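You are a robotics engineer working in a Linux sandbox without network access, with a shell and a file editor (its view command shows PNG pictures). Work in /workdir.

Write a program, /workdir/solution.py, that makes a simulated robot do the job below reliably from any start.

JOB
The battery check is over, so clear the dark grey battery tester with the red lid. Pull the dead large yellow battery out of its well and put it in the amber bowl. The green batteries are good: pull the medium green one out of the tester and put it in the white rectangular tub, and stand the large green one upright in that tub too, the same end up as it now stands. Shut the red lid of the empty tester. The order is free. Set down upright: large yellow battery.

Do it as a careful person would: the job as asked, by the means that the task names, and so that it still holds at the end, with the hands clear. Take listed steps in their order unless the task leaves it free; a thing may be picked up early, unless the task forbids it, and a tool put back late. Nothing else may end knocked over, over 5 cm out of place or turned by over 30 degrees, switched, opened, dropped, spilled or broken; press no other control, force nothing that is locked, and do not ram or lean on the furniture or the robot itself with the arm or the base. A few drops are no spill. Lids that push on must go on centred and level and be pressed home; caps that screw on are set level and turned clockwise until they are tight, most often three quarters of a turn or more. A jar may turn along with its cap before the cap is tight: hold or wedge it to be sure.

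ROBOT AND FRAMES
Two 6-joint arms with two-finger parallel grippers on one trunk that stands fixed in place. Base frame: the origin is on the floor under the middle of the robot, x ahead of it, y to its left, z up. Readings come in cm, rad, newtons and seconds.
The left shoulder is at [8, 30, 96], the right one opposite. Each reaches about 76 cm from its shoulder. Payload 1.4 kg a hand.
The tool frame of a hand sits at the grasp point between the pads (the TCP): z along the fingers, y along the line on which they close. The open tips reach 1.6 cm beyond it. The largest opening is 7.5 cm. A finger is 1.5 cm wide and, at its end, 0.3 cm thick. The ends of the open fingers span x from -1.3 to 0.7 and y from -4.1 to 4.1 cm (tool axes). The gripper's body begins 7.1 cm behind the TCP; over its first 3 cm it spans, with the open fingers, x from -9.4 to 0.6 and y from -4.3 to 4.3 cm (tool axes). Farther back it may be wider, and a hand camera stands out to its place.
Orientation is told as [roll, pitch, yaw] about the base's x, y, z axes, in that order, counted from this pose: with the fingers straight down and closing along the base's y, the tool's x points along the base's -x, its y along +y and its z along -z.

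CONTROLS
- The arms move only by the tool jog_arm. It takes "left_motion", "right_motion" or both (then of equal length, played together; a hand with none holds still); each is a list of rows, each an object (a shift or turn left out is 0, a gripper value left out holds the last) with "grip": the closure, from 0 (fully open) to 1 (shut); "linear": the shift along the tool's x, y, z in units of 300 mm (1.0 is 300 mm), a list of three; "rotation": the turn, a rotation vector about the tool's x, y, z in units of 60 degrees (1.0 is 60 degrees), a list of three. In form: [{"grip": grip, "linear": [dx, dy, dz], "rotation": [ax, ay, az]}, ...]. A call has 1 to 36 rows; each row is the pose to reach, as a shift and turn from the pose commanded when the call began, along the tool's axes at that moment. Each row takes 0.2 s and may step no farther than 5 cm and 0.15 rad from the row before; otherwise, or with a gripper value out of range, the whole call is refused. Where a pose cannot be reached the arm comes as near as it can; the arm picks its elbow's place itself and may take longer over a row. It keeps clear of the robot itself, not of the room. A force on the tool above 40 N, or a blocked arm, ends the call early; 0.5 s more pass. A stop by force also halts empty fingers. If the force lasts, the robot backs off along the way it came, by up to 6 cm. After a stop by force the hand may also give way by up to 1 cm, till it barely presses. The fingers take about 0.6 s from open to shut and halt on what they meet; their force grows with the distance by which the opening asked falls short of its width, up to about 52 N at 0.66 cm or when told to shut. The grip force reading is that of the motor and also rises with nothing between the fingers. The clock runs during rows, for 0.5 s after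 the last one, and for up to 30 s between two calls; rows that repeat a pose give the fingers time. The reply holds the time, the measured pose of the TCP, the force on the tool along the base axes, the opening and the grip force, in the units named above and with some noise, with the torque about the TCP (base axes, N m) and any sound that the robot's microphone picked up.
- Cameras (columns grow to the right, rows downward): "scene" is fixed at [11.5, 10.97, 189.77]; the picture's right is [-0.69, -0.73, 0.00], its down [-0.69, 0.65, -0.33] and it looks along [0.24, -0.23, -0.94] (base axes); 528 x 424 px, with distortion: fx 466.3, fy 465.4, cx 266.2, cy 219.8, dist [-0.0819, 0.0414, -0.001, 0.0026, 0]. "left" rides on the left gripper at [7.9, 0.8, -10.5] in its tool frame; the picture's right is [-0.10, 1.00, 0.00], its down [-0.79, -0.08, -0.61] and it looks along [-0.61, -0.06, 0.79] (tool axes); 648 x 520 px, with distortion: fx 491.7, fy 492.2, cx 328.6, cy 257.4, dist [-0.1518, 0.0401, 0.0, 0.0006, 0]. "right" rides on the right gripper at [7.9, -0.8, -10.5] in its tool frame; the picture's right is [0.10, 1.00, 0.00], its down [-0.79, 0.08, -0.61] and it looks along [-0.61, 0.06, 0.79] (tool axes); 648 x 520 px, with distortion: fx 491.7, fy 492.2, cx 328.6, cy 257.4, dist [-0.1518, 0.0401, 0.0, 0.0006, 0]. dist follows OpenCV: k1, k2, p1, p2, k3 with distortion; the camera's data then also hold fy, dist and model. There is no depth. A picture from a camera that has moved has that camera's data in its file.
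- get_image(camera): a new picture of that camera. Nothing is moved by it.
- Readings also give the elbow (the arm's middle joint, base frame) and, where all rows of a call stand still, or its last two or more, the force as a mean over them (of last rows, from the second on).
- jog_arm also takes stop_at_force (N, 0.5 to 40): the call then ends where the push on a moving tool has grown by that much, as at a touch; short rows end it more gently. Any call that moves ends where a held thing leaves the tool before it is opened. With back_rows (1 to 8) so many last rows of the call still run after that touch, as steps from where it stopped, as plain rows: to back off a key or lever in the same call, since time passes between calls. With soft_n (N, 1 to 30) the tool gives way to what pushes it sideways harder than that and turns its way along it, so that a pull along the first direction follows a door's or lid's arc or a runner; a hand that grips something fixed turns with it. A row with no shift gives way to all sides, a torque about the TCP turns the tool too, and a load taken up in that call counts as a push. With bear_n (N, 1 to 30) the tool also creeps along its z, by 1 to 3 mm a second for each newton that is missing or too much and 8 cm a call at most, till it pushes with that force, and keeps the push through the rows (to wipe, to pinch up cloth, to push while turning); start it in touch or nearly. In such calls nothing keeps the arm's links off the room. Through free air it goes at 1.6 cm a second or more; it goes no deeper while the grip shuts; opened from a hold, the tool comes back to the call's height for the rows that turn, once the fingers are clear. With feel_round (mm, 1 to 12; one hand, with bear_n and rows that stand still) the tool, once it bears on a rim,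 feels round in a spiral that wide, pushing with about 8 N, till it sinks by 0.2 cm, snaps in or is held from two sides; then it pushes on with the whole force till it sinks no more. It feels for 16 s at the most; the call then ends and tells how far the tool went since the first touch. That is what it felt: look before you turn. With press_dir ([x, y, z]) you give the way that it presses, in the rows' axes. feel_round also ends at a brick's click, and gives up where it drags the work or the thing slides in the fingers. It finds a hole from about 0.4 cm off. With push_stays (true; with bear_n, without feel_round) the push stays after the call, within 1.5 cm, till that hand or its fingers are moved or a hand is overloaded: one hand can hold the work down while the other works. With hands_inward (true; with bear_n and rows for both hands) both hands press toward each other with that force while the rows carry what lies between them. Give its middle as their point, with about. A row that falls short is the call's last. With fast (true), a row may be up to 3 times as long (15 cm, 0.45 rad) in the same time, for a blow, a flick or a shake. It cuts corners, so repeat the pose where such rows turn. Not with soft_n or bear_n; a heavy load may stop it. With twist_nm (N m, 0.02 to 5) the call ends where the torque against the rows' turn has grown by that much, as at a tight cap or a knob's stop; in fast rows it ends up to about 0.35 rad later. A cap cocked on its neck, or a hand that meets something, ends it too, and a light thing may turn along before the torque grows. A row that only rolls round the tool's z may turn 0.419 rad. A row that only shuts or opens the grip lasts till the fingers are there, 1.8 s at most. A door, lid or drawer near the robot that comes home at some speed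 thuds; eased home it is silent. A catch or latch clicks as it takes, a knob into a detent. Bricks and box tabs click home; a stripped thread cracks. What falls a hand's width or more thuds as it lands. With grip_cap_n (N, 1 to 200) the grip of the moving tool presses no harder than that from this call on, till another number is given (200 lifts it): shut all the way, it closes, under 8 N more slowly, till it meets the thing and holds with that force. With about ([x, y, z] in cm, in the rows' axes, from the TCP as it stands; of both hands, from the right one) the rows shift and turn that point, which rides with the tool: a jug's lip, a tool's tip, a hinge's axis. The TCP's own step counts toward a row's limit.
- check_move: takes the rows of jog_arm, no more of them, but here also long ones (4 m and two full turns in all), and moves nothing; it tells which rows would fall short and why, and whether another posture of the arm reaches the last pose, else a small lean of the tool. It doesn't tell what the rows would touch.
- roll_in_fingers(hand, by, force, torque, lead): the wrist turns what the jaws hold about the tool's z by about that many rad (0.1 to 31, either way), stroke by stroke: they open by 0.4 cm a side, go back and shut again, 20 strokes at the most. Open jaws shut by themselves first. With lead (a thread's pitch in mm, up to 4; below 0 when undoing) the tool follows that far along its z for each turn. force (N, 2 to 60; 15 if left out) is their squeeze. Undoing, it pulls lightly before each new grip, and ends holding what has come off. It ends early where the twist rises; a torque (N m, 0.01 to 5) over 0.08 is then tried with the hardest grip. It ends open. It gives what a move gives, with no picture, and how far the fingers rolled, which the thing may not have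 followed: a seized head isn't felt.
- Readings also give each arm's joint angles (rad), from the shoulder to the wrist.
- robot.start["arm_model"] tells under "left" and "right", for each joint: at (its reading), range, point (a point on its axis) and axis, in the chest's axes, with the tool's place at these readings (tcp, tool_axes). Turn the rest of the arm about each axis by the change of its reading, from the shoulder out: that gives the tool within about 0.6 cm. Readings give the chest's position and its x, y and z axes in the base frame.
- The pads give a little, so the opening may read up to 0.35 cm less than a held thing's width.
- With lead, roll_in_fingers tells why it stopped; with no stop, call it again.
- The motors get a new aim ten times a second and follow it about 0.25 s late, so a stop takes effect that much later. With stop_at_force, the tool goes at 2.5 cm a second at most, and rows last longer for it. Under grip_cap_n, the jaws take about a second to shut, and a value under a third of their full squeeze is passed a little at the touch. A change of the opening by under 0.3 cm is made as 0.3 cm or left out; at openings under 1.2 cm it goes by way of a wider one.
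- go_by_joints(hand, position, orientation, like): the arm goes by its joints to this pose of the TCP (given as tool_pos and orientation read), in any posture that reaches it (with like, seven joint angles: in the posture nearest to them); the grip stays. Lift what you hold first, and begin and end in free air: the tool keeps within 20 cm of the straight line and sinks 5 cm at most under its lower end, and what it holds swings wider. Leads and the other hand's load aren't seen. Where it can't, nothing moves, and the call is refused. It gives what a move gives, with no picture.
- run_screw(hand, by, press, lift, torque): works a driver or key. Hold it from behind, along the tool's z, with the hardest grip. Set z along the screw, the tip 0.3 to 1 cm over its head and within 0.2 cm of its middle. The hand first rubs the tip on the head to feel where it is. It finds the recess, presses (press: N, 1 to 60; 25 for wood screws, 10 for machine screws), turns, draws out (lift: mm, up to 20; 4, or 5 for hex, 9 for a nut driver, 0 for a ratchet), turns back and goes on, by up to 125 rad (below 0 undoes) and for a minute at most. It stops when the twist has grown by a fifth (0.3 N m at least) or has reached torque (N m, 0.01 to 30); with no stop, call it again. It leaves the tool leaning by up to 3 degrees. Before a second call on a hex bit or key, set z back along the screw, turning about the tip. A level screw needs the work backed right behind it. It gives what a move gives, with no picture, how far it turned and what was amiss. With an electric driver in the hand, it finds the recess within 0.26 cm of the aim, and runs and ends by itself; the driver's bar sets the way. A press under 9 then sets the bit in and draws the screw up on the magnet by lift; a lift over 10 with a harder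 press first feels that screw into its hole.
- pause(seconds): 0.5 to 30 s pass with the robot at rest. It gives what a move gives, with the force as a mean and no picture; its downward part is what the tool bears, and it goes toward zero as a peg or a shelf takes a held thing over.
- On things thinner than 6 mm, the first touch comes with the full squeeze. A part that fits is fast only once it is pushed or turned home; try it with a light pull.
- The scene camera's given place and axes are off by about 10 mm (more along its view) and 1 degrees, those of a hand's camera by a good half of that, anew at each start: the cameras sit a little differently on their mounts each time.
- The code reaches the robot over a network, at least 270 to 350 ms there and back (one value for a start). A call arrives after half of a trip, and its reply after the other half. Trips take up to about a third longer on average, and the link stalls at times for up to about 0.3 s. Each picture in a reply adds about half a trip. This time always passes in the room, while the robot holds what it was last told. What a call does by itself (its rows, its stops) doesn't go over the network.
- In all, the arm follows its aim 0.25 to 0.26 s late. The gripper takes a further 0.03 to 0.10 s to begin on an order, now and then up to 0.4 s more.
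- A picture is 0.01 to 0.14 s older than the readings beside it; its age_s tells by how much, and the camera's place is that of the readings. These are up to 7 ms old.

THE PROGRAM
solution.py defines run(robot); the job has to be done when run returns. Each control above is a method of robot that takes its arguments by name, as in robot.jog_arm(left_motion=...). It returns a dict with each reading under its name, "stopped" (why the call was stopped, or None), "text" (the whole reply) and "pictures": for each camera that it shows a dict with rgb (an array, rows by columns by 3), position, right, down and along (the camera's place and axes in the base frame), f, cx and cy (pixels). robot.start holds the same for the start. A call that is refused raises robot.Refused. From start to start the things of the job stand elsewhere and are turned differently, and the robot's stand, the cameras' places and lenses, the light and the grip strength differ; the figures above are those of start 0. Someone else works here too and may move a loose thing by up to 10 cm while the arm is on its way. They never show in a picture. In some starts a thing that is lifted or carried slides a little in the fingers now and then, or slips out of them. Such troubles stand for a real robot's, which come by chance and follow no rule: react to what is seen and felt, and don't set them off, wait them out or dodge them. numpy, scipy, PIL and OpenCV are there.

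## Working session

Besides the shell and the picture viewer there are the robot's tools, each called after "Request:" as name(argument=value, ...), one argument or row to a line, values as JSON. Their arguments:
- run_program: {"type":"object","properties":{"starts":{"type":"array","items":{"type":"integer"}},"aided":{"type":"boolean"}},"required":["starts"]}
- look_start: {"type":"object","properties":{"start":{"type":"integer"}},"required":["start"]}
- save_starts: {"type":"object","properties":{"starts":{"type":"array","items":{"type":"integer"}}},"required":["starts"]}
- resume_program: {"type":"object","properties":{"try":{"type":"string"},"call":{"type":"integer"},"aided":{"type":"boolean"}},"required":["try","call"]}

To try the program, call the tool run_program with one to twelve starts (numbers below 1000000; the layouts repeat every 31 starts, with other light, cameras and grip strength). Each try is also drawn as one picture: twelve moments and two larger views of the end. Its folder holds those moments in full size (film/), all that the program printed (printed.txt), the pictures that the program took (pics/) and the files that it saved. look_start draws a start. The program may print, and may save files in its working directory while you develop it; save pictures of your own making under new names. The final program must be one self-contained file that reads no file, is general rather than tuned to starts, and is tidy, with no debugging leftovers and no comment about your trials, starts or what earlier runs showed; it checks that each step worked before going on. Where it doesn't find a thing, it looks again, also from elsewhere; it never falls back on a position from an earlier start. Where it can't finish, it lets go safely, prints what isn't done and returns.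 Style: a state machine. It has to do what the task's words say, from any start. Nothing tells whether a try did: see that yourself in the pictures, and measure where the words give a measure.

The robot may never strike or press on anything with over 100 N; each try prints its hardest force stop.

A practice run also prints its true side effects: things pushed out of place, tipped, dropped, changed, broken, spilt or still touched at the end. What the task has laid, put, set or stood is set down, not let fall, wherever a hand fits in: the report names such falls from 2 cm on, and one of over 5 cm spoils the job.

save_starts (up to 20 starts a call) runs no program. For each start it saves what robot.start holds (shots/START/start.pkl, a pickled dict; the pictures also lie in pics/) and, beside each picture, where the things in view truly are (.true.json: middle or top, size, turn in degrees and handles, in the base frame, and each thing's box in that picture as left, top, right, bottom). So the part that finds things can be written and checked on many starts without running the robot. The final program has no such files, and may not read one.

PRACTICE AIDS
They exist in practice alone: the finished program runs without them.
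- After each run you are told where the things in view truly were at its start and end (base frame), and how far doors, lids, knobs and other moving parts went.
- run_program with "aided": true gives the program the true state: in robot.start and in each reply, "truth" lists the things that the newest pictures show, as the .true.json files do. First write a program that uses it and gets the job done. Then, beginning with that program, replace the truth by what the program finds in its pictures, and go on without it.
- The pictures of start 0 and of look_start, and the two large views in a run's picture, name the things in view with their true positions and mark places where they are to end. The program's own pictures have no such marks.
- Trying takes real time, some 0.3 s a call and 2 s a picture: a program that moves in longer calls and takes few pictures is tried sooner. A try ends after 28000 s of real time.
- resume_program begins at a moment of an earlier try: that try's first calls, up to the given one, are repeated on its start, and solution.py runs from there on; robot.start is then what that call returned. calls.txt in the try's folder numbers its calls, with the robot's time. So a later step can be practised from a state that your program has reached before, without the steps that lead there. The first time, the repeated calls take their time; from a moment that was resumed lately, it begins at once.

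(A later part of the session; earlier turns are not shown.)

```bash
cd /workdir && wc -l src/* && cat mk.sh && cat src/10_geometry.py src/30_vision.py
```

```text
  115 src/10_geometry.py
  240 src/20_arm.py
  306 src/30_vision.py
  299 src/40_things.py
  292 src/50_scene.py
  304 src/60_plan.py
  450 src/70_job.py
 2006 total
#!/bin/sh
# usage: mk.sh [final | extra files...]
cd /workdir
if [ "$1" = final ]; then cat src/[0-9]*.py > solution.py
else cat src/[0-9]*.py "$@" dev/spy.py > solution.py; fi
python3 -m py_compile solution.py && wc -l solution.py
"""Clear the battery tester: sort the three batteries and shut the lid.

The scene camera maps the counter. The hand cameras find the batteries, guide the
grasps and check every step. Lengths are in cm, angles in rad, all in the base frame.
"""
from collections import Counter, namedtuple
from contextlib import suppress
from copy import copy
from itertools import product

import cv2
import numpy as np
from scipy.ndimage import map_coordinates
from scipy.optimize import least_squares
from scipy.spatial.transform import Rotation

UP = np.array([0.0, 0.0, 1.0])
FINGERS_DOWN = np.diag([-1.0, 1.0, -1.0])
COUNTER = 91.4
FULL_OPENING = 7.5
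DEG = np.pi / 180


class Setback(Exception):
    """A step did not work as planned."""


# ---------------------------------------------------------------- geometry

def rot(vector):
    return cv2.Rodrigues(np.array(vector, float))[0]


def rotvec(matrix):
    return Rotation.from_matrix(matrix).as_rotvec()


def norm(vector):
    return np.linalg.norm(vector, axis=-1)


def unit(vector):
    return vector / (norm(vector)[..., None] + 1e-12)


def wrap(angle):
    return (angle + np.pi) % (2 * np.pi) - np.pi


def heading(yaw):
    return np.array([np.cos(yaw), np.sin(yaw), 0.0])


def bearing(vector):
    return np.arctan2(vector[1], vector[0])


def between(start, end):
    """The shortest turn, as a rotation vector, from one direction to another."""
    normal = np.cross(start, end)
    return unit(normal) * np.arctan2(norm(normal), start @ end)


def without(vector, direction):
    return vector - (vector @ direction) * direction


def tool_axes(yaw, tilt):
    """Axes of a tool whose fingers lean by tilt from straight down toward the heading yaw."""
    return rot(yaw * UP) @ rot([0, -tilt, 0]) @ FINGERS_DOWN


def ahead(axes):
    """The level direction in which the fingers of a tool point."""
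    return heading(bearing(axes[:, 2]))


class Pose(namedtuple("Pose", "p R")):
    """A place and its axes."""

    def __matmul__(self, other):
        return Pose(self.p + self.R @ other.p, self.R @ other.R)

    def inverse(self):
        return Pose(-self.R.T @ self.p, self.R.T)

    def outer(self, points):
        return np.asarray(points, float) @ self.R.T + self.p

    def inner(self, points):
        return (np.asarray(points, float) - self.p) @ self.R

    def shifted(self, by):
        return Pose(self.p + by, self.R)

    def turned(self, by, pivot):
        turn = rot(by)
        return Pose(pivot + turn @ (self.p - pivot), turn @ self.R)

    def toward(self, other, share):
        return Pose(self.p + share * (other.p - self.p), self.R @ rot(share * rotvec(self.R.T @ other.R)))

    def steps_to(self, other, shift, turn):
        """Evenly spaced poses up to the other one, less than this shift and this turn apart."""
        count = 1 + int(max(norm(other.p - self.p) / shift, norm(rotvec(self.R.T @ other.R)) / turn))
        return [self.toward(other, step / count) for step in range(1, count + 1)]


ORIGIN = Pose(np.zeros(3), np.eye(3))


def level(place, yaw=0.0):
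    return Pose(np.array(place, float), rot(yaw * UP))


# ---------------------------------------------------------------- pictures

LABEL_TINTS = {"green": (-2.2, 2.2, 0.0), "yellow": (-1.2, 2.7, -1.5)}


def camera_pose(picture):
    axes = np.c_[picture["right"], picture["down"], picture["along"]]
    return Pose(np.array(picture["position"], float), rot(rotvec(axes)))


def ramp(value, low, high):
    return np.clip((value - low) / (high - low), 0, 1)


def sample(image, pixels):
    return map_coordinates(image, [pixels[..., 1], pixels[..., 0]], order=1, mode="nearest")


class View:
    """A picture with its camera's pose and a map for each colour that is looked for."""

    def __init__(self, picture, camera=None, blur=0.6):
        self.picture, self.camera = picture, camera or camera_pose(picture)
        self.focal = np.array([picture["f"], picture.get("fy", picture["f"])])
        self.centre = np.array([picture["cx"], picture["cy"]])
        self.dist = np.array(picture.get("dist", np.zeros(5)), float)
        self.image = image = cv2.GaussianBlur(picture["rgb"].astype(np.float32), (0, 0), blur)
        self.hidden, self.screens = np.zeros(image.shape[:2], bool), []
        r, g, b = np.moveaxis(image / (image.max(2, keepdims=True) + 12), 2, 0)
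        light = np.log(image.mean(2) + 8) / 1.2
        self.maps = {
            "red": ramp(r - g - 0.6 * np.abs(g - b), 0.1, 0.36),
            "orange": ramp(r - b, 0.3, 0.5) * ramp(r - g, 0.1, 0.2) * ramp(g - b, 0.03, 0.1),
            "yellow": ramp(np.minimum(r, g) - b - 0.8 * np.maximum(np.abs(r - g) - 0.2, 0), 0.15, 0.5),
            "green": ramp(g - r - 1.5 * np.maximum(b - g, 0), 0.03, 0.28),
            "pale": light,
            "dark": -light,
            "bare": light,
        }

    def label_view(self, colour, distance):
        """This view with a map for labels that far away, in which their print is filled in."""
        size = 2 * int(0.4 * self.focal[0] / distance) + 1
        disc = cv2.getStructuringElement(cv2.MORPH_ELLIPSE, (size, size))
        tint = self.image @ np.float32(LABEL_TINTS[colour]) / (cv2.GaussianBlur(self.image.max(2), (0, 0), 10) + 12)
        view = copy(self)
        view.maps = {**self.maps, colour: 0.55 * np.tanh(cv2.morphologyEx(tint, cv2.MORPH_CLOSE, disc) / 0.45)}
        return view

    def project(self, points):
        local = self.camera.inner(points)
        depth = np.maximum(local[..., 2], 0.1)
        x, y = local[..., 0] / depth, local[..., 1] / depth
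        k1, k2, p1, p2, k3 = self.dist
        r2 = np.minimum(x * x + y * y, 1.5)
        gain = 1 + r2 * (k1 + r2 * (k2 + r2 * k3))
        return self.centre + self.focal * np.stack([x * (gain + 2 * p1 * y) + p2 * (r2 + 2 * x * x),
                                                    y * (gain + 2 * p2 * x) + p1 * (r2 + 2 * y * y)], -1)

    def on_plane(self, pixel, height):
        """The point at that height which the pixel shows, or None if it looks over the plane."""
        flat = ((np.array(pixel, float) - self.centre) / self.focal).reshape(1, 1, 2)
        ray = self.camera.R @ np.r_[cv2.undistortPoints(flat, np.eye(3), self.dist).ravel(), 1]
        length = (height - self.camera.p[2]) / (ray[2] or 1e-9)
        return self.camera.p + length * ray if 0 < length < 200 else None

    def shows(self, pixels):
        size = np.array(self.hidden.shape[::-1])
        column, row = np.moveaxis(np.clip(pixels, 0, size - 1).astype(int), -1, 0)
        return ((pixels > 2) & (pixels < size - 3)).all(-1) & ~self.hidden[row, column]

    def screened(self, points):
        """Which of these points lie behind one of the things listed as screens."""
        behind = np.zeros(len(points), bool)
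        for model, pose in self.screens:
            eye = pose.inner(self.camera.p)
            for part in model.parts:
                length = part.hit(eye, pose.inner(points) - eye)
                behind |= (length > 0) & (length < 1)
        return behind

    def sees(self, points):
        return self.shows(self.project(points)) & ~self.screened(points)


class HandView(View):
    """A picture from a hand camera, in which the gripper hides a part."""

    def __init__(self, picture, hand, joints):
        super().__init__(picture, blur=0.9)
        self.hand, self.joints, self.width = hand, joints, hand.width
        self.place()

    def place(self):
        """Set the camera's pose and the gripper's mask from the hand's present calibration."""
        self.tool = self.hand.true(self.joints)
        self.camera = self.tool @ self.hand.mount
        mask = np.zeros(self.hidden.shape, np.uint8)
        for corners in Fingers(self.width).faces():
            rim = np.vstack([np.linspace(a, b, 6) for a, b in zip(corners, np.roll(corners, -1, 0))])
            cv2.fillPoly(mask, [self.project(self.tool.outer(rim)).astype(np.int32)], 1)
        self.hidden = cv2.dilate(mask, np.ones((7, 7), np.uint8)) > 0


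# ---------------------------------------------------------------- shapes

class Box:
    def __init__(self, colour, low, high, pose=ORIGIN):
        self.colour, self.ends, self.pose = colour, np.array([low, high], float), pose

    def hit(self, eye, rays):
        rays = rays @ self.pose.R
        along = (self.ends - self.pose.inner(eye))[:, None] / np.where(np.abs(rays) < 1e-9, 1e-9, rays)
        enter, leave = along.min(0).max(1), along.max(0).min(1)
        return np.where(enter <= leave, enter, np.inf)

    def edges(self, eye):
        points, ways = [], []
        for axis, way in enumerate(np.eye(3)):
            low, high = self.ends[:, axis]
            steps = np.linspace(low, high, max(2, int((high - low) / 0.4) + 1))[1:-1]
            for picks in ((0, 0), (0, 1), (1, 0), (1, 1)):
                corner = self.ends[np.roll((0,) + picks, axis), range(3)] * (1 - way)
                points.append(corner + steps[:, None] * way)
                ways.append(np.tile(way, (len(steps), 1)))
        return self.pose.outer(np.vstack(points)), np.vstack(ways) @ self.pose.R.T


class Cylinder:
    def __init__(self, colour, radius, low, high, centre=(0, 0)):
        self.colour, self.radius, self.ends, self.centre = colour, radius, (low, high), np.r_[centre, 0.0]

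    def hit(self, eye, rays):
        eye = eye - self.centre
        a, b = (rays[:, :2] ** 2).sum(1) + 1e-12, rays[:, :2] @ eye[:2]
        square = b * b - a * (eye[:2] @ eye[:2] - self.radius ** 2)
        half = np.sqrt(np.maximum(square, 0))
        caps = (np.array(self.ends) - eye[2])[:, None] / np.where(np.abs(rays[:, 2]) < 1e-9, 1e-9, rays[:, 2])
        enter, leave = np.maximum((-b - half) / a, caps.min(0)), np.minimum((half - b) / a, caps.max(0))
        return np.where((square > 0) & (enter <= leave), enter, np.inf)

    def edges(self, eye):
        eye = eye - self.centre
        graze = np.arccos(min(1, self.radius / (norm(eye[:2]) + 1e-9)))
        heights = np.linspace(*self.ends, max(4, int((self.ends[1] - self.ends[0]) / 0.2) + 2))[1:-1]
        angles = bearing(eye) + np.linspace(0, 2 * np.pi, 32, endpoint=False)
        ring = np.c_[np.cos(angles), np.sin(angles), 0 * angles]
        points = [self.radius * heading(bearing(eye) + turn) + heights[:, None] * UP for turn in (-graze, graze)]
        points += [self.radius * ring + end * UP for end in self.ends]
        ways = [np.tile(UP, (2 * len(heights), 1))] + [np.cross(UP, ring)] * 2
        return np.vstack(points) + self.centre, np.vstack(ways)


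class Model:
    """Coloured solids. Where two colours meet in a view, the first of them in COLOURS marks the edge.

    A bare part may be lighter or darker than what lies behind it; a plain one only hides things.
    """

    COLOURS = ("red", "yellow", "green", "pale", "dark", "bare", "plain")
    DARK, BARE, PLAIN = 4, 5, 6

    def __init__(self, parts):
        self.parts = parts
        self.ranks = np.array([self.COLOURS.index(part.colour) for part in parts])

    def cast(self, eye, points):
        """Colour rank and index of the part that each line of sight meets first; past the last if none."""
        lengths = np.array([part.hit(eye, points - eye) for part in self.parts])
        first, met = lengths.argmin(0), np.isfinite(lengths.min(0))
        return np.where(met, self.ranks[first], len(self.COLOURS)), np.where(met, first, len(self.parts))

    def outline(self, eye):
        """Points on the edges seen from eye, the way out of their colour, and that colour's rank."""
        edges = [part.edges(eye) for part in self.parts]
        points = np.vstack([edge[0] for edge in edges])
        owner = np.repeat(range(len(edges)), [len(edge[0]) for edge in edges])
        normals = unit(np.cross(np.vstack([edge[1] for edge in edges]), points - eye))
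        (a, part_a), (b, part_b) = self.cast(eye, points + 0.01 * normals), self.cast(eye, points - 0.01 * normals)
        first, second = np.minimum(a, b), np.maximum(a, b)
        keep = (a != b) & ((part_a == owner) | (part_b == owner)) & (first < self.PLAIN)
        keep &= (first != self.DARK) | (second != self.PLAIN)
        return points[keep], (normals * np.where(a < b, -1, 1)[:, None])[keep], first[keep]


class Fingers:
    """The outline of the two fingers as the hand's own camera sees it, in the tool frame."""

    CORNERS = np.array([[-5.26, 0, -5.0], [-0.66, 0, 1.57], [0.63, 0, 1.6], [0.63, 0.27, 1.6],
                        [0.66, 0.74, -1.11], [0.68, 2.55, -5.5], [0.68, 2.6, -7.5], [0.68, 0, -7.5]])
    POINTS_PER_EDGE = (16, 3, 2, 8, 10)

    def __init__(self, width):
        self.sides = [(self.CORNERS + [0, width / 2, 0]) * [1, side, 1] for side in (-1, 1)]

    def faces(self):
        palm = np.array([[0.6, -6, -5.9], [0.6, 6, -5.9], [0.6, 6, -10], [0.6, -6, -10]])
        return self.sides + [corners[[0, 1, 2, 7]] for corners in self.sides] + [palm]

    def outline(self, eye):
        points, normals = [], []
        for side, corners in zip((-1, 1), self.sides):
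            for a, b, count in zip(corners, corners[1:], self.POINTS_PER_EDGE):
                points.append(np.linspace(a, b, 2 * count + 1)[1::2])
                normals.append(side * unit(np.cross(b - a, points[-1] - eye)))
        points = np.vstack(points)
        return points, np.vstack(normals), np.full(len(points), Model.DARK)


# ---------------------------------------------------------------- fitting shapes to pictures

def trace(view, model, pose):
    """The model's outline in the picture: its points, their pixels, outward normals and colour ranks."""
    points, normals, ranks = model.outline(pose.inner(view.camera.p))
    pixels = view.project(pose.outer(points))
    return points, pixels, unit(view.project(pose.outer(points + 0.05 * normals)) - pixels), ranks


def find_edges(view, model, pose, reach):
    """Look across the outline for the edges. Gives points, edge pixels, normals and edge strengths."""
    points, pixels, normals, ranks = trace(view, model, pose)
    seen = view.sees(pose.outer(points))
    points, pixels, normals, ranks = points[seen], pixels[seen], normals[seen], ranks[seen]
    steps = np.arange(-reach - 1, reach + 1.01, 0.5)
    profile = np.zeros((len(points), len(steps)))
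    for rank in set(ranks):
        own = ranks == rank
        profile[own] = sample(view.maps[Model.COLOURS[rank]], pixels[own, None] + steps[:, None] * normals[own, None])
    fall, steps = profile[:, :-4] - profile[:, 4:], steps[2:-2]
    fall[ranks == Model.BARE] = 2 * np.abs(fall[ranks == Model.BARE])
    best = np.clip((fall * np.exp(-0.5 * (steps / reach) ** 2)).argmax(1), 1, len(steps) - 2)
    before, peak, after = (fall[range(len(best)), best + k] for k in (-1, 0, 1))
    offset = steps[best] + 0.25 * np.clip((before - after) / np.minimum(before - 2 * peak + after, -1e-9), -2, 2)
    strength = ramp(peak, 0.06, 0.25) * np.where(ranks > 2, 0.6, 1)
    return points, pixels + offset[:, None] * normals, normals, strength


def fit(sights, pose, pivot, spread, reaches=(16, 12, 8, 5, 4, 3), start=None):
    """Move a pose until the models lie on their edges in the (view, model) sights.

    The rows of spread are the likely shifts and turns (about pivot). The search begins at
    the place of start, if given. Gives the pose and the share of the outline that was found.
    """
    def moved(amounts):
        twist = amounts @ spread
        return pose.turned(twist[3:], pivot).shifted(twist[:3])

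    def gaps(amounts):
        now = moved(amounts)
        return np.concatenate([((view.project(now.outer(points)) - pixels) * normals).sum(1)
                               for (view, _), (points, pixels, normals, _) in zip(sights, edges)])

    amounts, free = np.linalg.pinv(spread[:, :3].T) @ ((start or pose).p - pose.p), np.eye(len(spread))
    for reach in reaches:
        edges = [find_edges(view, model, moved(amounts), reach) for view, model in sights]
        strength = np.concatenate([edge[3] for edge in edges])
        if len(strength) < 20:
            return pose, 0.0
        for _ in range(3):
            gap = gaps(amounts)
            slope = np.array([gaps(amounts + 1e-3 * step) - gap for step in free]) / 1e-3
            weighted = slope * strength ** 2 / ((reach / 4) ** 2 + gap ** 2)
            amounts = amounts - np.linalg.solve(weighted @ slope.T + free, weighted @ gap + amounts)
    return moved(amounts), np.mean((np.abs(gaps(amounts)) < reaches[-1] / 2) & (strength > 0.15))


def spread_of(shifts, turns, axes=np.eye(3)):
    return np.diag(np.r_[shifts, turns]) @ np.kron(np.eye(2), axes.T)


def slide(view, model, pose, span, cell):
    """The pixel shift, within span, at which the model's outline meets most contrast, and that contrast."""
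    points, pixels, normals, ranks = trace(view, model, pose)
    ranks = np.where(view.screened(pose.outer(points)), -1, ranks)
    count = int(span / cell)
    score = np.zeros((2 * count + 1,) * 2)
    for rank in set(ranks) - {-1}:
        image = cv2.GaussianBlur(view.maps[Model.COLOURS[rank]], (0, 0), 0.7 * cell)[::cell, ::cell]
        free = ~view.hidden[::cell, ::cell]
        image, free = (np.pad(layer, 2 * count + 3) for layer in (image * (0.4 if rank > 2 else 1), free))
        for pixel, normal in zip(pixels[ranks == rank] / cell + count + 3, normals[ranks == rank]):
            ends = np.round([pixel - 1.5 * normal, pixel + 1.5 * normal]).astype(int)
            if ends.min() >= 0 and (ends.max(0) + 2 * count < image.shape[::-1]).all():
                inner, outer = (np.s_[row:row + 2 * count + 1, column:column + 2 * count + 1] for column, row in ends)
                contrast = (image[inner] - image[outer]) * (free[inner] & free[outer])
                score += np.abs(contrast) if rank == Model.BARE else contrast
    row, column = np.unravel_index(score.argmax(), score.shape)
    return (np.array([column, row]) - count) * cell, score.max() / max(len(pixels), 1)


def fit_mount(hand, views):
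    """Measure where the hand's camera sits from the outline of the fingers in its pictures."""
    grid = np.stack(np.meshgrid(*[np.arange(-2, 2.01, 0.2)] * 3), -1).reshape(-1, 3)
    score, sights = -0.4 * norm(grid) ** 2, []
    for view in views:
        view, fingers = View(view.picture, hand.told_mount, blur=1.0), Fingers(view.width)
        points, _, normals, _ = trace(view, fingers, ORIGIN)
        pixels = view.project(points + grid[:, None])
        contrast = sample(view.maps["dark"], pixels - 5 * normals) - sample(view.maps["dark"], pixels + 5 * normals)
        score += np.clip(contrast, -0.2, 0.5).sum(1)
        sights.append((view, fingers))
    start = ORIGIN.shifted(grid[score.argmax()])
    tool, found = fit(sights, start, hand.told_mount.p, spread_of([0.6] * 3, [0.012] * 3), (14, 10, 6, 4, 3))
    return tool.inverse() @ hand.told_mount, found
```

```bash
cd /workdir && cat src/40_things.py src/50_scene.py
```

```text
# ---------------------------------------------------------------- the things of the job

class Cell:
    """A battery. Its pose is that of its middle, with z toward the banded end."""

    def __init__(self, name, colour, radius, length, label, well, home, upright):
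        self.name, self.colour, self.radius, self.length = name, colour, radius, length
        self.label, self.well, self.home, self.upright = label, well, home, upright
        self.in_well, self.set_down, self.times_taken = well is not None, False, 0
        self.sure_of_ends = np.inf if self.in_well else 0
        self.pose = self.last_place = None
        self.model = Model(self.parts(np.zeros(3), "bare"))
        self.rims = np.array([radius * heading(angle) + share * length * UP
                              for angle in np.arange(8) * 45 * DEG for share in (-0.5, 0, 0.5)])
        self.core = np.linspace(-UP, UP, 5) * (length / 2 - radius)

    def lose(self, place):
        self.in_well, self.pose, self.last_place, self.sure_of_ends = False, None, place, 0

    def weigh_ends(self, evidence):
        """Add up what the pictures say about which end is which, and turn the pose round if they are against it."""
        if self.sure_of_ends < 2 or evidence < 0:
            self.sure_of_ends += evidence
        if self.sure_of_ends < 0:
            self.pose, self.sure_of_ends = end_for_end(self, self.pose), -self.sure_of_ends

    def span(self, kind):
        """How far apart the fingers stay in this kind of grasp."""
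        return self.length if kind == "ends" else 2 * self.radius

    def is_secure(self, held):
        """Whether the fingertips reach well past the battery's end."""
        return abs(held.inner(1.6 * UP)[2]) < self.length / 2 - 0.8

    def release_opening(self, held):
        return FULL_OPENING if abs(held.R[1, 2]) > 0.7 else 2 * self.radius + 1.8

    def released(self, pose):
        """Where the battery comes to rest when it is let go: one that leans a little rocks onto its end."""
        axis = pose.R[:, 2]
        if abs(axis[2]) < 0.8:
            return pose.turned(between(axis, axis * [1, 1, 0]), pose.p)
        end = np.sign(axis[2]) * axis
        return Pose(pose.p + self.length / 2 * (UP - end), np.eye(3) if axis[2] > 0 else FINGERS_DOWN)

    def height(self, pose):
        """How high the middle is over the floor when the battery rests like this."""
        return self.length / 2 * abs(pose.R[2, 2]) + self.radius * norm(pose.R[:2, 2])

    def parts(self, middle, ends):
        """The label, the band above it and the metal foot."""
        foot, top = middle[2] - self.length / 2, middle[2] + self.length / 2
        return [Cylinder(self.colour, self.radius, foot + 0.04, foot + self.label, middle[:2]),
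                Cylinder(ends, self.radius, foot + self.label, top - 0.15, middle[:2]),
                Cylinder(ends, self.radius - 0.03, foot, foot + 0.04, middle[:2])]


class Tester:
    """The battery tester. Its frame lies on the counter under the lid's hinge, x pointing behind it."""

    NAME, LEAST_SCORE = "tester", 0.5
    HINGE = np.array([0, 0, 7.7])
    MIDDLE = np.array([-3, 0, 5.0])
    LID_OPEN, LID_AJAR = 100 * DEG, 4 * DEG
    BODY = [Box("dark", [-7.89, -5.97, 0], [0.38, 5.97, 1.07]),
            Box("dark", [-7.89, -5.97, 1], [-5.93, 5.97, 2.52]),
            Box("dark", [-0.4, -2.93, 1], [0.4, 2.93, 7.2]),
            Box("pale", [-7.6, -5.21, 2.52], [-5.83, 1.55, 2.54]),
            Cylinder("dark", 2.13, 1, 2.79, (-3, 3.4)),
            Cylinder("dark", 1.68, 1, 3.93, (-3, -0.8)),
            Cylinder("dark", 1.08, 1, 3.8, (-3, -4.09))]

    def __init__(self):
        self.pose, self.lid = None, self.LID_OPEN

    def lid_parts(self, angle):
        pose = Pose(self.HINGE, rot([0, angle, 0]))
        return [Box("red", [-4.56, -5.51, -0.11], [0.29, 5.51, 0.15], pose),
                Box("red", [-6.17, -1.44, -0.11], [-4.46, 1.44, 0.15], pose)]

    def on_lid(self, angle, far):
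        """The point of the lid's middle line that far from the hinge, in the tester's frame."""
        return self.HINGE + far * np.array([-np.cos(angle), 0, np.sin(angle)])

    def model(self, cells, lid=None):
        held = [part for cell in cells if cell.in_well for part in cell.parts(cell.well, "plain")]
        return Model(self.BODY + self.lid_parts(self.lid if lid is None else lid) + held)

    def blocks(self):
        """Back, front, half width and height of the base, the wells and the lid."""
        tab = self.on_lid(self.lid, 6.2)
        return [(0.4, -7.9, 6, 2.5), (0.4, -5.1, 5.5, 3.9), (max(0.4, tab[0]), min(-0.4, tab[0]), 5.5, tab[2] + 0.2)]

    def depth(self, points):
        """How far inside the base the points lie, seen from above."""
        return ([4.15, 6] - np.abs(self.pose.inner(points)[..., :2] + [3.75, 0])).min(-1)


class Tub:
    """The white rectangular tub, with its long side along x."""

    NAME, LEAST_SCORE = "tub", 0.47
    HALF = np.array([10.0, 7.0])
    HEIGHT, FLOOR, WALL = 4.0, 0.4, 0.8
    WALLS = Model([Box("plain", [-10, -7, 0], [10, -6.7, 4]), Box("plain", [-10, 6.7, 0], [10, 7, 4]),
                   Box("plain", [-10, -7, 0], [-9.7, 7, 4]), Box("plain", [9.7, -7, 0], [10, 7, 4])])

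    def __init__(self):
        self.pose = None

    def spots(self):
        return self.pose.outer([[x, y, self.FLOOR] for x in (-5.5, -4, -2, 0, 2, 4, 5.5) for y in (-2.5, 0, 2.5)])

    def depth(self, points):
        """How far inside the rim the points lie, seen from above."""
        return (self.HALF - np.abs(self.pose.inner(points)[..., :2])).min(-1)


class Bowl:
    """The shallow amber bowl."""

    NAME, LEAST_SCORE = "bowl", 0.55
    RADIUS, HEIGHT, FLOOR, WALL = 9.8, 4.5, 0.7, 2.5

    def __init__(self):
        self.pose = None

    def spots(self):
        ring = [2 * heading(angle) for angle in np.arange(8) * 45 * DEG]
        return self.pose.outer([0 * UP] + ring) + self.FLOOR * UP

    def depth(self, points):
        """How far inside the rim the points lie, seen from above."""
        return self.RADIUS - norm(self.pose.inner(points)[..., :2])


def job_cells():
    return [Cell("large green battery", "green", 1.62, 6.1, 4.8, None, "tub", True),
            Cell("large yellow battery", "yellow", 1.62, 6.1, 4.85, np.array([-3, 3.4, 4.25]), "bowl", True),
            Cell("medium green battery", "green", 1.27, 5.0, 3.9, np.array([-3, -0.8, 4.8]), "tub", False)]


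def sight_tester(view, model, guess, span):
    """Fit the tester in a hand's picture, searching span pixels round the guess."""
    shift, _ = slide(view, model, guess, span, 4)
    turn = view.camera.R @ (np.array([-shift[1], shift[0], 0]) / view.focal[0])
    guess = guess.turned(turn, view.camera.p)
    return fit([(view, model)], guess, guess.outer(Tester.MIDDLE), spread_of([1.5] * 3, [0.08] * 3))


def lid_angle(view, tester, pose):
    """The angle at which the lid's outline meets most red edges."""
    def match(angle):
        _, pixels, normals, ranks = trace(view, tester.model([], angle), pose)
        red = (ranks == 0) & view.shows(pixels)
        inner, outer = (sample(view.maps["red"], pixels[red] + side * normals[red]) for side in (-2.5, 2.5))
        return (inner - outer).sum() / (red.sum() + 20)

    return max(np.arange(0, 101) * DEG, key=match)


def sight_cell(view, cell, guess, shifts, turns, axes=np.eye(3)):
    """Fit a battery in a hand's picture near a guess; shifts and turns (in these axes) tell how near."""
    ray = guess.p - view.camera.p
    pixels_per_cm = view.focal[0] / norm(ray)
    labels, spread = view.label_view(cell.colour, norm(ray)), spread_of(shifts, turns, axes)
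    starts = []
    for scale in (0.86, 0.93, 1, 1.07, 1.15):
        start = guess.shifted((scale - 1) * ray)
        shift, contrast = slide(labels, cell.model, start, 1.5 * pixels_per_cm, max(2, int(pixels_per_cm / 12)))
        starts.append((contrast, start.shifted(view.camera.R[:, :2] @ shift * scale / pixels_per_cm)))
    reaches = np.maximum(3, np.round(pixels_per_cm * np.array([0.4, 0.3, 0.2, 0.14, 0.1])))
    fits = [fit([(labels, cell.model)], guess, guess.p, spread, reaches, start)
            for _, start in sorted(starts, key=lambda pair: pair[0])[-3:]]
    pose, found = max(fits, key=lambda pair: pair[1] - 0.02 * norm((pair[0].p - guess.p) @ axes / shifts) ** 2)
    return pose, found * (label_share(view, cell.model, pose, 0) > 0.25)


def sight_held(view, cell, held):
    """A battery's pose in the tool frame. It may have slid down, or swung round the pads, since it was last seen."""
    guesses = [held.shifted(-far * view.tool.R[2]) for far in (0, 1.4, 2.8)]
    guesses += [held.turned([0, swing * DEG, 0], 0 * UP) for swing in (-20, 20, -40, 40)]
    best, least = held, 0.45
    for guess in guesses:
        pose, found = sight_cell(view, cell, view.tool @ guess, [0.7, 0.2, 0.7], [0.04, 0.15, 0.04], view.tool.R)
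        best, least = view.tool.inverse() @ pose if found > least else best, max(least, found, 0.55)
        if found > 0.65:
            break
    return best


def stands(pose):
    return pose.R[2, 2] > 0.975


def on_end(pose):
    return abs(pose.R[2, 2]) > 0.975


def lies(pose):
    return abs(pose.R[2, 2]) < 0.25


def has_moved(pose, before, angle):
    return norm(pose.p - before.p) > 2 or pose.R[:, 2] @ before.R[:, 2] < np.cos(angle)


def sight_resting(view, cell, guess, doubt):
    """Fit a battery that stands, lies or leans within doubt cm of a guess."""
    turns = [0.02, 0.02, 0] if on_end(guess) else [0.06, 0.06, 0.25] if lies(guess) else [0.2, 0.2, 0.2]
    pose, found = sight_cell(view, cell, guess, [doubt, doubt, 0.35 if lies(guess) else 0.6], turns)
    if on_end(pose):
        pose = Pose(pose.p, np.eye(3) if stands(pose) else FINGERS_DOWN)
    return pose, found


def end_for_end(cell, pose):
    """The pose that leaves the label where it is and has the band at its other end."""
    return pose.turned(np.pi * pose.R[:, 0], pose.outer([0, 0, (cell.label - cell.length) / 2]))


def plus_mark(view, cell, pose):
    """How clearly the ring beyond the label bears a mark in the label's colour, from 0 to 1."""
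    facing = bearing(pose.inner(view.camera.p))
    heights = cell.label - cell.length / 2 + np.linspace(0.35, 0.85, 6)
    points = pose.outer([cell.radius * heading(facing + turn) + height * UP
                         for height, turn in product(heights, np.linspace(-76, 76, 39) * DEG)])
    r, g, b = (sample(layer, view.project(points)) for layer in np.moveaxis(view.image, 2, 0))
    tints, seen = (g - (r if cell.colour == "green" else b)) / (g + 12), view.sees(points)
    marks = [ring[shown] - np.percentile(ring[shown], 70)
             for ring, shown in zip(tints.reshape(6, -1), seen.reshape(6, -1)) if shown.sum() > 6]
    return ramp(np.percentile(np.concatenate(marks), 98.5), 0.07, 0.2) if marks else 0.0


def bare_edges(view, cell, pose):
    """The share of the outline of a battery's band and foot that lies on sharp edges, however faint."""
    points, pixels, normals, ranks = trace(view, cell.model, pose)
    bare = (ranks == Model.BARE) & view.sees(pose.outer(points))
    pixels, normals = pixels[bare, None], normals[bare, None]
    reach = 4.5 + 0.13 * view.focal[0] / norm(pose.p - view.camera.p)
    across = pixels + np.arange(-reach, reach + 0.1, 0.5)[:, None] * normals
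    profile = np.mean([sample(view.maps["pale"], across + along * normals @ [[0, 1], [-1, 0]])
                       for along in np.linspace(-3, 3, 5)], 0)
    slope = profile[:, 6:] - profile[:, :-6]
    sharp = np.abs(slope[:, 6:-6] - (slope[:, :-12] + slope[:, 12:]) / 2).max(1)
    return (ramp(sharp, 0.015, 0.05).sum() + 0.8 * 4) / (len(sharp) + 4)


def end_evidence(view, cell, pose):
    """How much a picture says that a battery has its band where the pose has it, and not at the other end."""
    this, other = (bare_edges(view, cell, way) + 0.5 * plus_mark(view, cell, way)
                   for way in (pose, end_for_end(cell, pose)))
    return this - other


def spot_cell(view, cell, pixel, floor):
    """Fits of a battery to a patch of its colour, the best first. Standing is likeliest, then lying, then leaning."""
    distance = norm(view.on_plane(pixel, floor + cell.radius) - view.camera.p)
    labels, pixels_per_cm = view.label_view(cell.colour, distance), view.focal[0] / distance

    def guess(tilt, yaw):
        pose = Pose(0 * UP, rot(yaw * DEG * UP) @ rot([0, tilt * DEG, 0]))
        to_middle = (cell.length - cell.label) / 2 * pose.R[:, 2]
        label = view.on_plane(pixel, floor + cell.height(pose) - to_middle[2])
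        pose = pose.shifted(label + to_middle)
        shift, contrast = slide(labels, cell.model, pose, 2 * pixels_per_cm, max(2, int(pixels_per_cm / 7)))
        shifted = view.on_plane(pixel + shift, label[2])
        return contrast, pose if shifted is None else pose.shifted(shifted - label)

    groups = [[guess(0, 0), guess(180, 0)], [guess(90, yaw) for yaw in range(0, 360, 20)],
              [guess(tilt, yaw) for tilt in (30, 55, 125) for yaw in range(0, 360, 30)]]
    sights = [sight_resting(view, cell, pose, 3) for group in groups
              for _, pose in sorted(group, key=lambda pair: pair[0])[-4:]]
    return sorted(sights, key=lambda pair: -pair[1] - 0.16 * on_end(pair[0]) - 0.1 * lies(pair[0]))


def label_share(view, model, pose, if_unseen):
    """How much of a label, the model's first part, shows its colour where the picture should show it."""
    part, eye = model.parts[0], pose.inner(view.camera.p)
    across = np.linspace(-0.8, 0.8, 7) * part.radius
    points = np.stack(np.meshgrid(across, across, np.linspace(*part.ends, 12)[1:-1]), -1).reshape(-1, 3)
    points = points[norm(points[:, :2]) < 0.85 * part.radius] + part.centre
    pixels = view.project(pose.outer(points))
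    seen = view.sees(pose.outer(points)) & (model.cast(eye, points)[1] == 0)
    return np.mean(sample(view.maps[part.colour], pixels[seen]) > 0.35) if seen.sum() > 10 else if_unseen


def blobs(view, colour, least, known=()):
    """Middle pixel and area of each patch of a colour, the largest first. Known batteries are left out."""
    mask = ((view.maps[colour] > 0.4) & ~view.hidden).astype(np.uint8)
    for cell in known:
        corners = view.project(cell.pose.outer(1.15 * cell.rims)).astype(np.int32)
        cv2.fillConvexPoly(mask, cv2.convexHull(corners), 0)
    mask = cv2.morphologyEx(mask, cv2.MORPH_CLOSE, np.ones((5, 5), np.uint8))
    _, _, stats, middles = cv2.connectedComponentsWithStats(mask)
    areas = stats[1:, cv2.CC_STAT_AREA]
    return [(middles[1 + i], areas[i]) for i in np.argsort(-areas) if areas[i] >= least]


# ---------------------------------------------------------------- the scene camera

class SceneView(View):
    """A picture from the fixed camera, in which the arms hide a part."""

    def __init__(self, picture, hands):
        super().__init__(picture)
        mask = np.zeros(self.hidden.shape, np.uint8)
        for hand in hands:
            for centre, radius in hand.body():
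                pixels = (radius + (0.7 if hand.calibrated else 2)) * self.focal[0] / self.camera.inner(centre)[2]
                cv2.circle(mask, tuple(int(value) for value in self.project(centre)), int(pixels), 1, -1)
        self.hidden = mask > 0


class Chart:
    """The counter as seen from straight above, true to scale at one height."""

    STEP, BORDER = 0.25, 14

    def __init__(self, view, height, middle=(55, 0), half=(25, 55)):
        self.places = self.grid(*np.add(half, self.BORDER)) + [middle[0], middle[1], COUNTER + height]
        self.pixels = view.project(self.places).astype(np.float32)
        self.seen = np.float32(view.shows(self.pixels))

    def grid(self, *half):
        x, y = (np.arange(-round(far / self.STEP), round(far / self.STEP) + 1) * self.STEP for far in half)
        return np.stack(np.meshgrid(x, y, [0.0], indexing="ij"), -1)[:, :, 0]

    def draw(self, image):
        return cv2.remap(np.float32(image), self.pixels, None, cv2.INTER_LINEAR)

    def mean(self, layer, kernel):
        """The layer's mean under a kernel that is set on every place. It shrinks where little is seen."""
        kernel = np.float32(kernel / np.abs(kernel).sum())
        total, weight = (cv2.filter2D(np.float32(image), -1, mask, borderType=cv2.BORDER_CONSTANT)
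                         for image, mask in ((layer * self.seen, kernel), (self.seen, np.abs(kernel))))
        return total / (0.85 * weight + 0.15)

    def peak(self, score):
        inside = (slice(int(self.BORDER / self.STEP), -int(self.BORDER / self.STEP)),) * 2
        best = np.unravel_index(score[inside].argmax(), score[inside].shape)
        return score[inside][best], np.r_[self.places[inside][best][:2], COUNTER]


def find_bowl(view, *region):
    """The bowl is an orange disc. Gives how well it shows, and its pose."""
    chart = Chart(view, Bowl.HEIGHT - 0.3, *region)
    radius = norm(chart.grid(12, 12)) - Bowl.RADIUS
    orange = chart.draw(view.maps["orange"])
    rim = chart.mean(orange, (-2 < radius) & (radius < -0.2)) - chart.mean(orange, (0 < radius) & (radius < 1.8))
    score, place = chart.peak(0.7 * rim + 0.3 * chart.mean(orange, radius < 0))
    return score, level(place)


def find_tub(view, *region):
    """The tub is a rectangle of straight edges round a pale, smooth floor. Gives how well it shows, and its pose."""
    chart = Chart(view, Tub.HEIGHT - 0.3, *region)
    light = chart.draw(view.maps["pale"])
    slope = np.gradient(light, axis=0) + 1j * np.gradient(light, axis=1)
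    lines = slope ** 2 / (np.abs(slope) ** 2 + 0.02 ** 2)
    grid, options = chart.grid(13, 13), []
    plain = (np.abs(slope) < 0.02) & (light > np.percentile(light, 90) - 0.55)
    batteries = cv2.dilate(chart.draw(view.maps["green"]), np.ones((11, 11), np.uint8)) > 0.5
    floor = chart.mean(plain | batteries, norm(grid) < Tub.HALF[1] - 2)
    for yaw in np.arange(0, 180, 4) * DEG:
        inside = Tub.HALF - np.abs(level(0 * UP, yaw).inner(grid)[..., :2])
        band = np.exp(-0.5 * ((inside.min(-1) - 0.2) / 0.35) ** 2) * np.sign(inside[..., 1] - inside[..., 0])
        score, place = chart.peak(chart.mean((lines * np.exp(-2j * yaw)).real, band) * ramp(floor, 0, 0.6))
        options.append((score, level(place, yaw)))
    return max(options, key=lambda option: option[0])


def find_tester(view, model, lid):
    """The tester is fitted with the middle of its lid on each red patch. Gives how well it shows, and its pose."""
    starts = []
    for pixel, _ in blobs(view, "red", 25)[:8]:
        place = view.on_plane(pixel, COUNTER + lid[2])
        for yaw in np.arange(-180, 180, 15) * DEG if place is not None else ():
            guess = level(place - rot(yaw * UP) @ lid, yaw)
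            shift, contrast = slide(view, model, guess, 10, 1)
            shifted = view.on_plane(pixel + shift, place[2])
            starts.append((contrast, guess if shifted is None else guess.shifted(shifted - place)))
    spread = spread_of([2, 2, 0], [0, 0, 0.2])
    options = [fit([(view, model)], guess, guess.outer(Tester.MIDDLE), spread, (6, 4, 3, 3))[::-1]
               for _, guess in sorted(starts, key=lambda pair: pair[0])[-4:]]
    return max(options, key=lambda option: option[0], default=(0, None))


def above_or_beside(height, top, beside):
    """Distance from an upright solid, given the height of a point and how far it is beside the solid."""
    above = height - top
    return np.where((above > 0) & (beside > 0), np.hypot(above, beside), np.maximum(above, beside))


class Scene:
    """What is known of the things on the counter, and how pictures update it."""

    def __init__(self, robot, hands):
        self.robot, self.hands, self.cells = robot, hands, job_cells()
        self.tester, self.tub, self.bowl = Tester(), Tub(), Bowl()
        self.counter = None

    # ---- what is known

    def home(self, cell):
        return getattr(self, cell.home)

    def others(self, cell):
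        return [other for other in self.cells if other is not cell and other.pose is not None]

    def is_done(self, cell):
        """A battery that has slipped into its home is not done: it has yet to be set down."""
        return (cell.set_down and cell.pose is not None and self.home(cell).depth(cell.pose.p) > 0
                and (stands(cell.pose) or not cell.upright))

    def floor_at(self, points):
        in_bowl = self.bowl.depth(points)
        return (COUNTER + Tub.FLOOR * (self.tub.depth(points) > 0) + 2.5 * (self.tester.depth(points) > 0.5)
                + (Bowl.FLOOR + 3 * ramp(-in_bowl, -5, 0) ** 2) * (in_bowl > Bowl.WALL))

    def room(self, points, cell):
        """How far the points are from walls, tester and other batteries, less the doubt about their places."""
        high, rooms = points[..., 2] - COUNTER, []
        for home in (self.tub, self.bowl):
            beside = np.abs(home.depth(points) - home.WALL / 2) - home.WALL / 2
            rooms.append(above_or_beside(high, home.HEIGHT, beside) - 0.7)
        for other in self.others(cell):
            if not (other.in_well and cell.in_well):
                local = other.pose.inner(points)
                beside = norm(local[..., :2]) - other.radius
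                rooms.append(above_or_beside(np.abs(local[..., 2]), other.length / 2, beside) - 0.4)
        x, y, _ = np.moveaxis(self.tester.pose.inner(points), -1, 0)
        for back, front, wide, top in self.tester.blocks()[:1 if cell.in_well else 3]:
            rooms.append(above_or_beside(high, top, np.max([x - back, front - x, np.abs(y) - wide], 0)) - 0.3)
        return np.min(rooms, 0)

    def is_counter(self, spot):
        """Whether the counter, which is much paler than the floor, reaches well round this spot."""
        view = self.counter
        ring = view.project([spot + far * heading(angle) for far in (3, 5.5) for angle in np.arange(12) * 30 * DEG])
        pale = np.percentile(view.maps["pale"], 90) - 0.6
        return np.mean(view.shows(ring) & (sample(view.maps["pale"], ring) > pale)) > 0.9

    # ---- the tester, the tub and the bowl

    def look(self):
        return SceneView(self.robot.get_image(camera="scene")["pictures"]["scene"], self.hands)

    def find(self, view, thing, *region):
        if thing is self.tester:
            return max((find_tester(view, thing.model(self.cells, lid), thing.on_lid(lid, 2.5))
                        for lid in {thing.lid, Tester.LID_OPEN}), key=lambda option: option[0])
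        return (find_tub if thing is self.tub else find_bowl)(view, *region)

    def relocate(self, thing, pose):
        """Give a thing a new pose. The batteries in it go along."""
        for cell in self.cells:
            if thing is self.tester and cell.in_well:
                cell.pose = level(pose.outer(cell.well))
            elif thing is self.home(cell) and self.is_done(cell) and norm(pose.p - thing.pose.p) > 1:
                cell.pose = cell.pose.shifted(pose.p - thing.pose.p)
        thing.pose = pose

    def survey(self, view, things, strictness=1.0):
        """Find these things anew. Gives those that did not show."""
        missing = []
        for thing in things:
            score, pose = self.find(view, thing)
            if score > strictness * thing.LEAST_SCORE:
                self.relocate(thing, pose)
            else:
                missing.append(thing)
        return missing

    def follow(self, home):
        """Look whether the tub or bowl, which the arm may partly hide, has been moved. If so, take its new place."""
        view = self.look()
        (here, _), (best, pose) = (self.find(view, home, home.pose.p, (far, far)) for far in (1.5, 12))
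        moved = best > max(here + 0.15, home.LEAST_SCORE)
        if moved:
            self.relocate(home, pose)
        return moved

    def see_tester(self, view, model=None):
        """Update the tester from a hand's picture. Gives its pose as this picture shows it."""
        model, known = model or self.tester.model(self.cells), self.tester.pose
        pose, found = fit([(view, model)], known, known.outer(Tester.MIDDLE), spread_of([1] * 3, [0.02, 0.02, 0.04]))
        if found < 0.6:
            pose, found = max((pose, found), sight_tester(view, model, known, 240), key=lambda pair: pair[1])
        if found < 0.5:
            raise Setback("the tester is not where it was")
        upright = level(0 * UP, bearing(pose.R[:, 0]))
        self.tester.pose = upright.shifted(pose.outer(Tester.MIDDLE) - upright.outer(Tester.MIDDLE))
        for cell in self.cells:
            if cell.in_well:
                cell.pose = level(pose.outer(cell.well))
        return pose

    def see_lid(self, view):
        self.tester.lid = lid_angle(view, self.tester, self.see_tester(view, Model(Tester.BODY)))

    # ---- the batteries

    def see_well(self, view, cell):
        """Update the tester, and look whether this battery is in its well."""
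        pose = self.see_tester(view)
        cell.in_well = label_share(view, Model(cell.parts(cell.well, "plain") + Tester.BODY), pose, 1) > 0.15
        cell.pose = level(pose.outer(cell.well)) if cell.in_well else None
        return cell.in_well

    def check_well(self, view, cell):
        """Look whether a lost battery has gone back into its well."""
        seat = level(self.see_tester(view).outer(cell.well))
        self.screen(view, cell)
        pose, found = sight_resting(view, cell, seat, 1)
        if found > 0.5 and norm(pose.p - seat.p) < 0.7 and end_evidence(view, cell, seat) >= 0:
            cell.in_well, cell.pose, cell.sure_of_ends = True, seat, np.inf

    def screen(self, view, cell):
        """Tell the view what may hide a part of this battery."""
        view.screens = [(Tub.WALLS, self.tub.pose), (self.tester.model([]), self.tester.pose)]
        view.screens += [(other.model, other.pose) for other in self.others(cell)]

    def off_floor(self, cell, pose):
        """How far a battery in this pose is from the height at which it would rest there."""
        return abs(pose.p[2] - self.floor_at(pose.p) - cell.height(pose))

    def overlaps(self, cell, pose):
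        """Whether a battery in this pose would run through another one."""
        return any(norm(pose.outer(cell.core)[:, None] - other.pose.outer(other.core)).min()
                   < 0.65 * (cell.radius + other.radius) for other in self.others(cell))

    def in_sight(self, view, cell):
        """How much of a battery the view should show."""
        self.screen(view, cell)
        return view.sees(cell.pose.outer(cell.rims)).mean()

    def see_cell(self, view, cell):
        """Update a battery from a hand's picture. Gives whether it is about where it was."""
        place = cell.pose.p
        if cell.in_well:
            there = self.see_well(view, cell)
        else:
            self.screen(view, cell)
            cell.pose, found = sight_resting(view, cell, cell.pose, 1.5)
            lies_still = lies(cell.pose) and norm(cell.pose.p - place) < 0.7
            there = found > (0.25 if lies_still else 0.4) and self.off_floor(cell, cell.pose) < 2.5
            cell.weigh_ends(end_evidence(view, cell, cell.pose))
        if not there:
            cell.lose(place)
        return there

    def spot(self, view, cell):
        """Search a hand's picture for a lost battery. One that the picture's edge cuts off needs another look.

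        A battery that has not been taken yet still has its proper end up.
        """
        self.screen(view, cell)
        for pixel, area in blobs(view, cell.colour, 150, self.others(cell))[:5]:
            middle = view.on_plane(pixel, COUNTER + 2.5)
            if middle is None or norm(middle - view.camera.p) > 60 or view.on_plane(pixel, COUNTER + 7) is None:
                continue
            if 0.15 < area / (2 * cell.radius * cell.label * (view.focal[0] / norm(middle - view.camera.p)) ** 2) < 2.5:
                sights = spot_cell(view, cell, pixel, self.floor_at(middle))
                pose, found = next((sight for sight in sights if not self.overlaps(cell, sight[0])), (None, 0))
                if found > 0.55 and self.off_floor(cell, pose) < 1.7:
                    cell.last_place = pose.p
                    if view.shows(view.project(pose.outer(cell.rims))).mean() > 0.85:
                        cell.pose = pose
                        cell.weigh_ends(end_evidence(view, cell, pose) + 3 * pose.R[2, 2] * (not cell.times_taken))
                    return

    def take_stock(self, view):
        """Check the loose batteries that a hand's picture should show, and search it for the lost ones."""
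        for cell in self.cells:
            if cell.pose is not None and not cell.in_well:
                if self.in_sight(view, cell) > 0.6 and norm(cell.pose.p - view.camera.p) < 42:
                    self.see_cell(view, cell)
        for cell in self.cells:
            if cell.pose is None:
                self.spot(view, cell)

    def patches(self, cell):
        """Places where the scene camera shows the colour of a lost battery, the likeliest first."""
        view = self.look()
        near = self.tester.pose.p if cell.last_place is None else cell.last_place
        places = [view.on_plane(pixel, COUNTER + cell.radius)
                  for pixel, area in blobs(view, cell.colour, 15, self.others(cell)) if area < 900]
        return sorted((place for place in places if norm(place - near) < 35), key=lambda place: norm(place - near))
```

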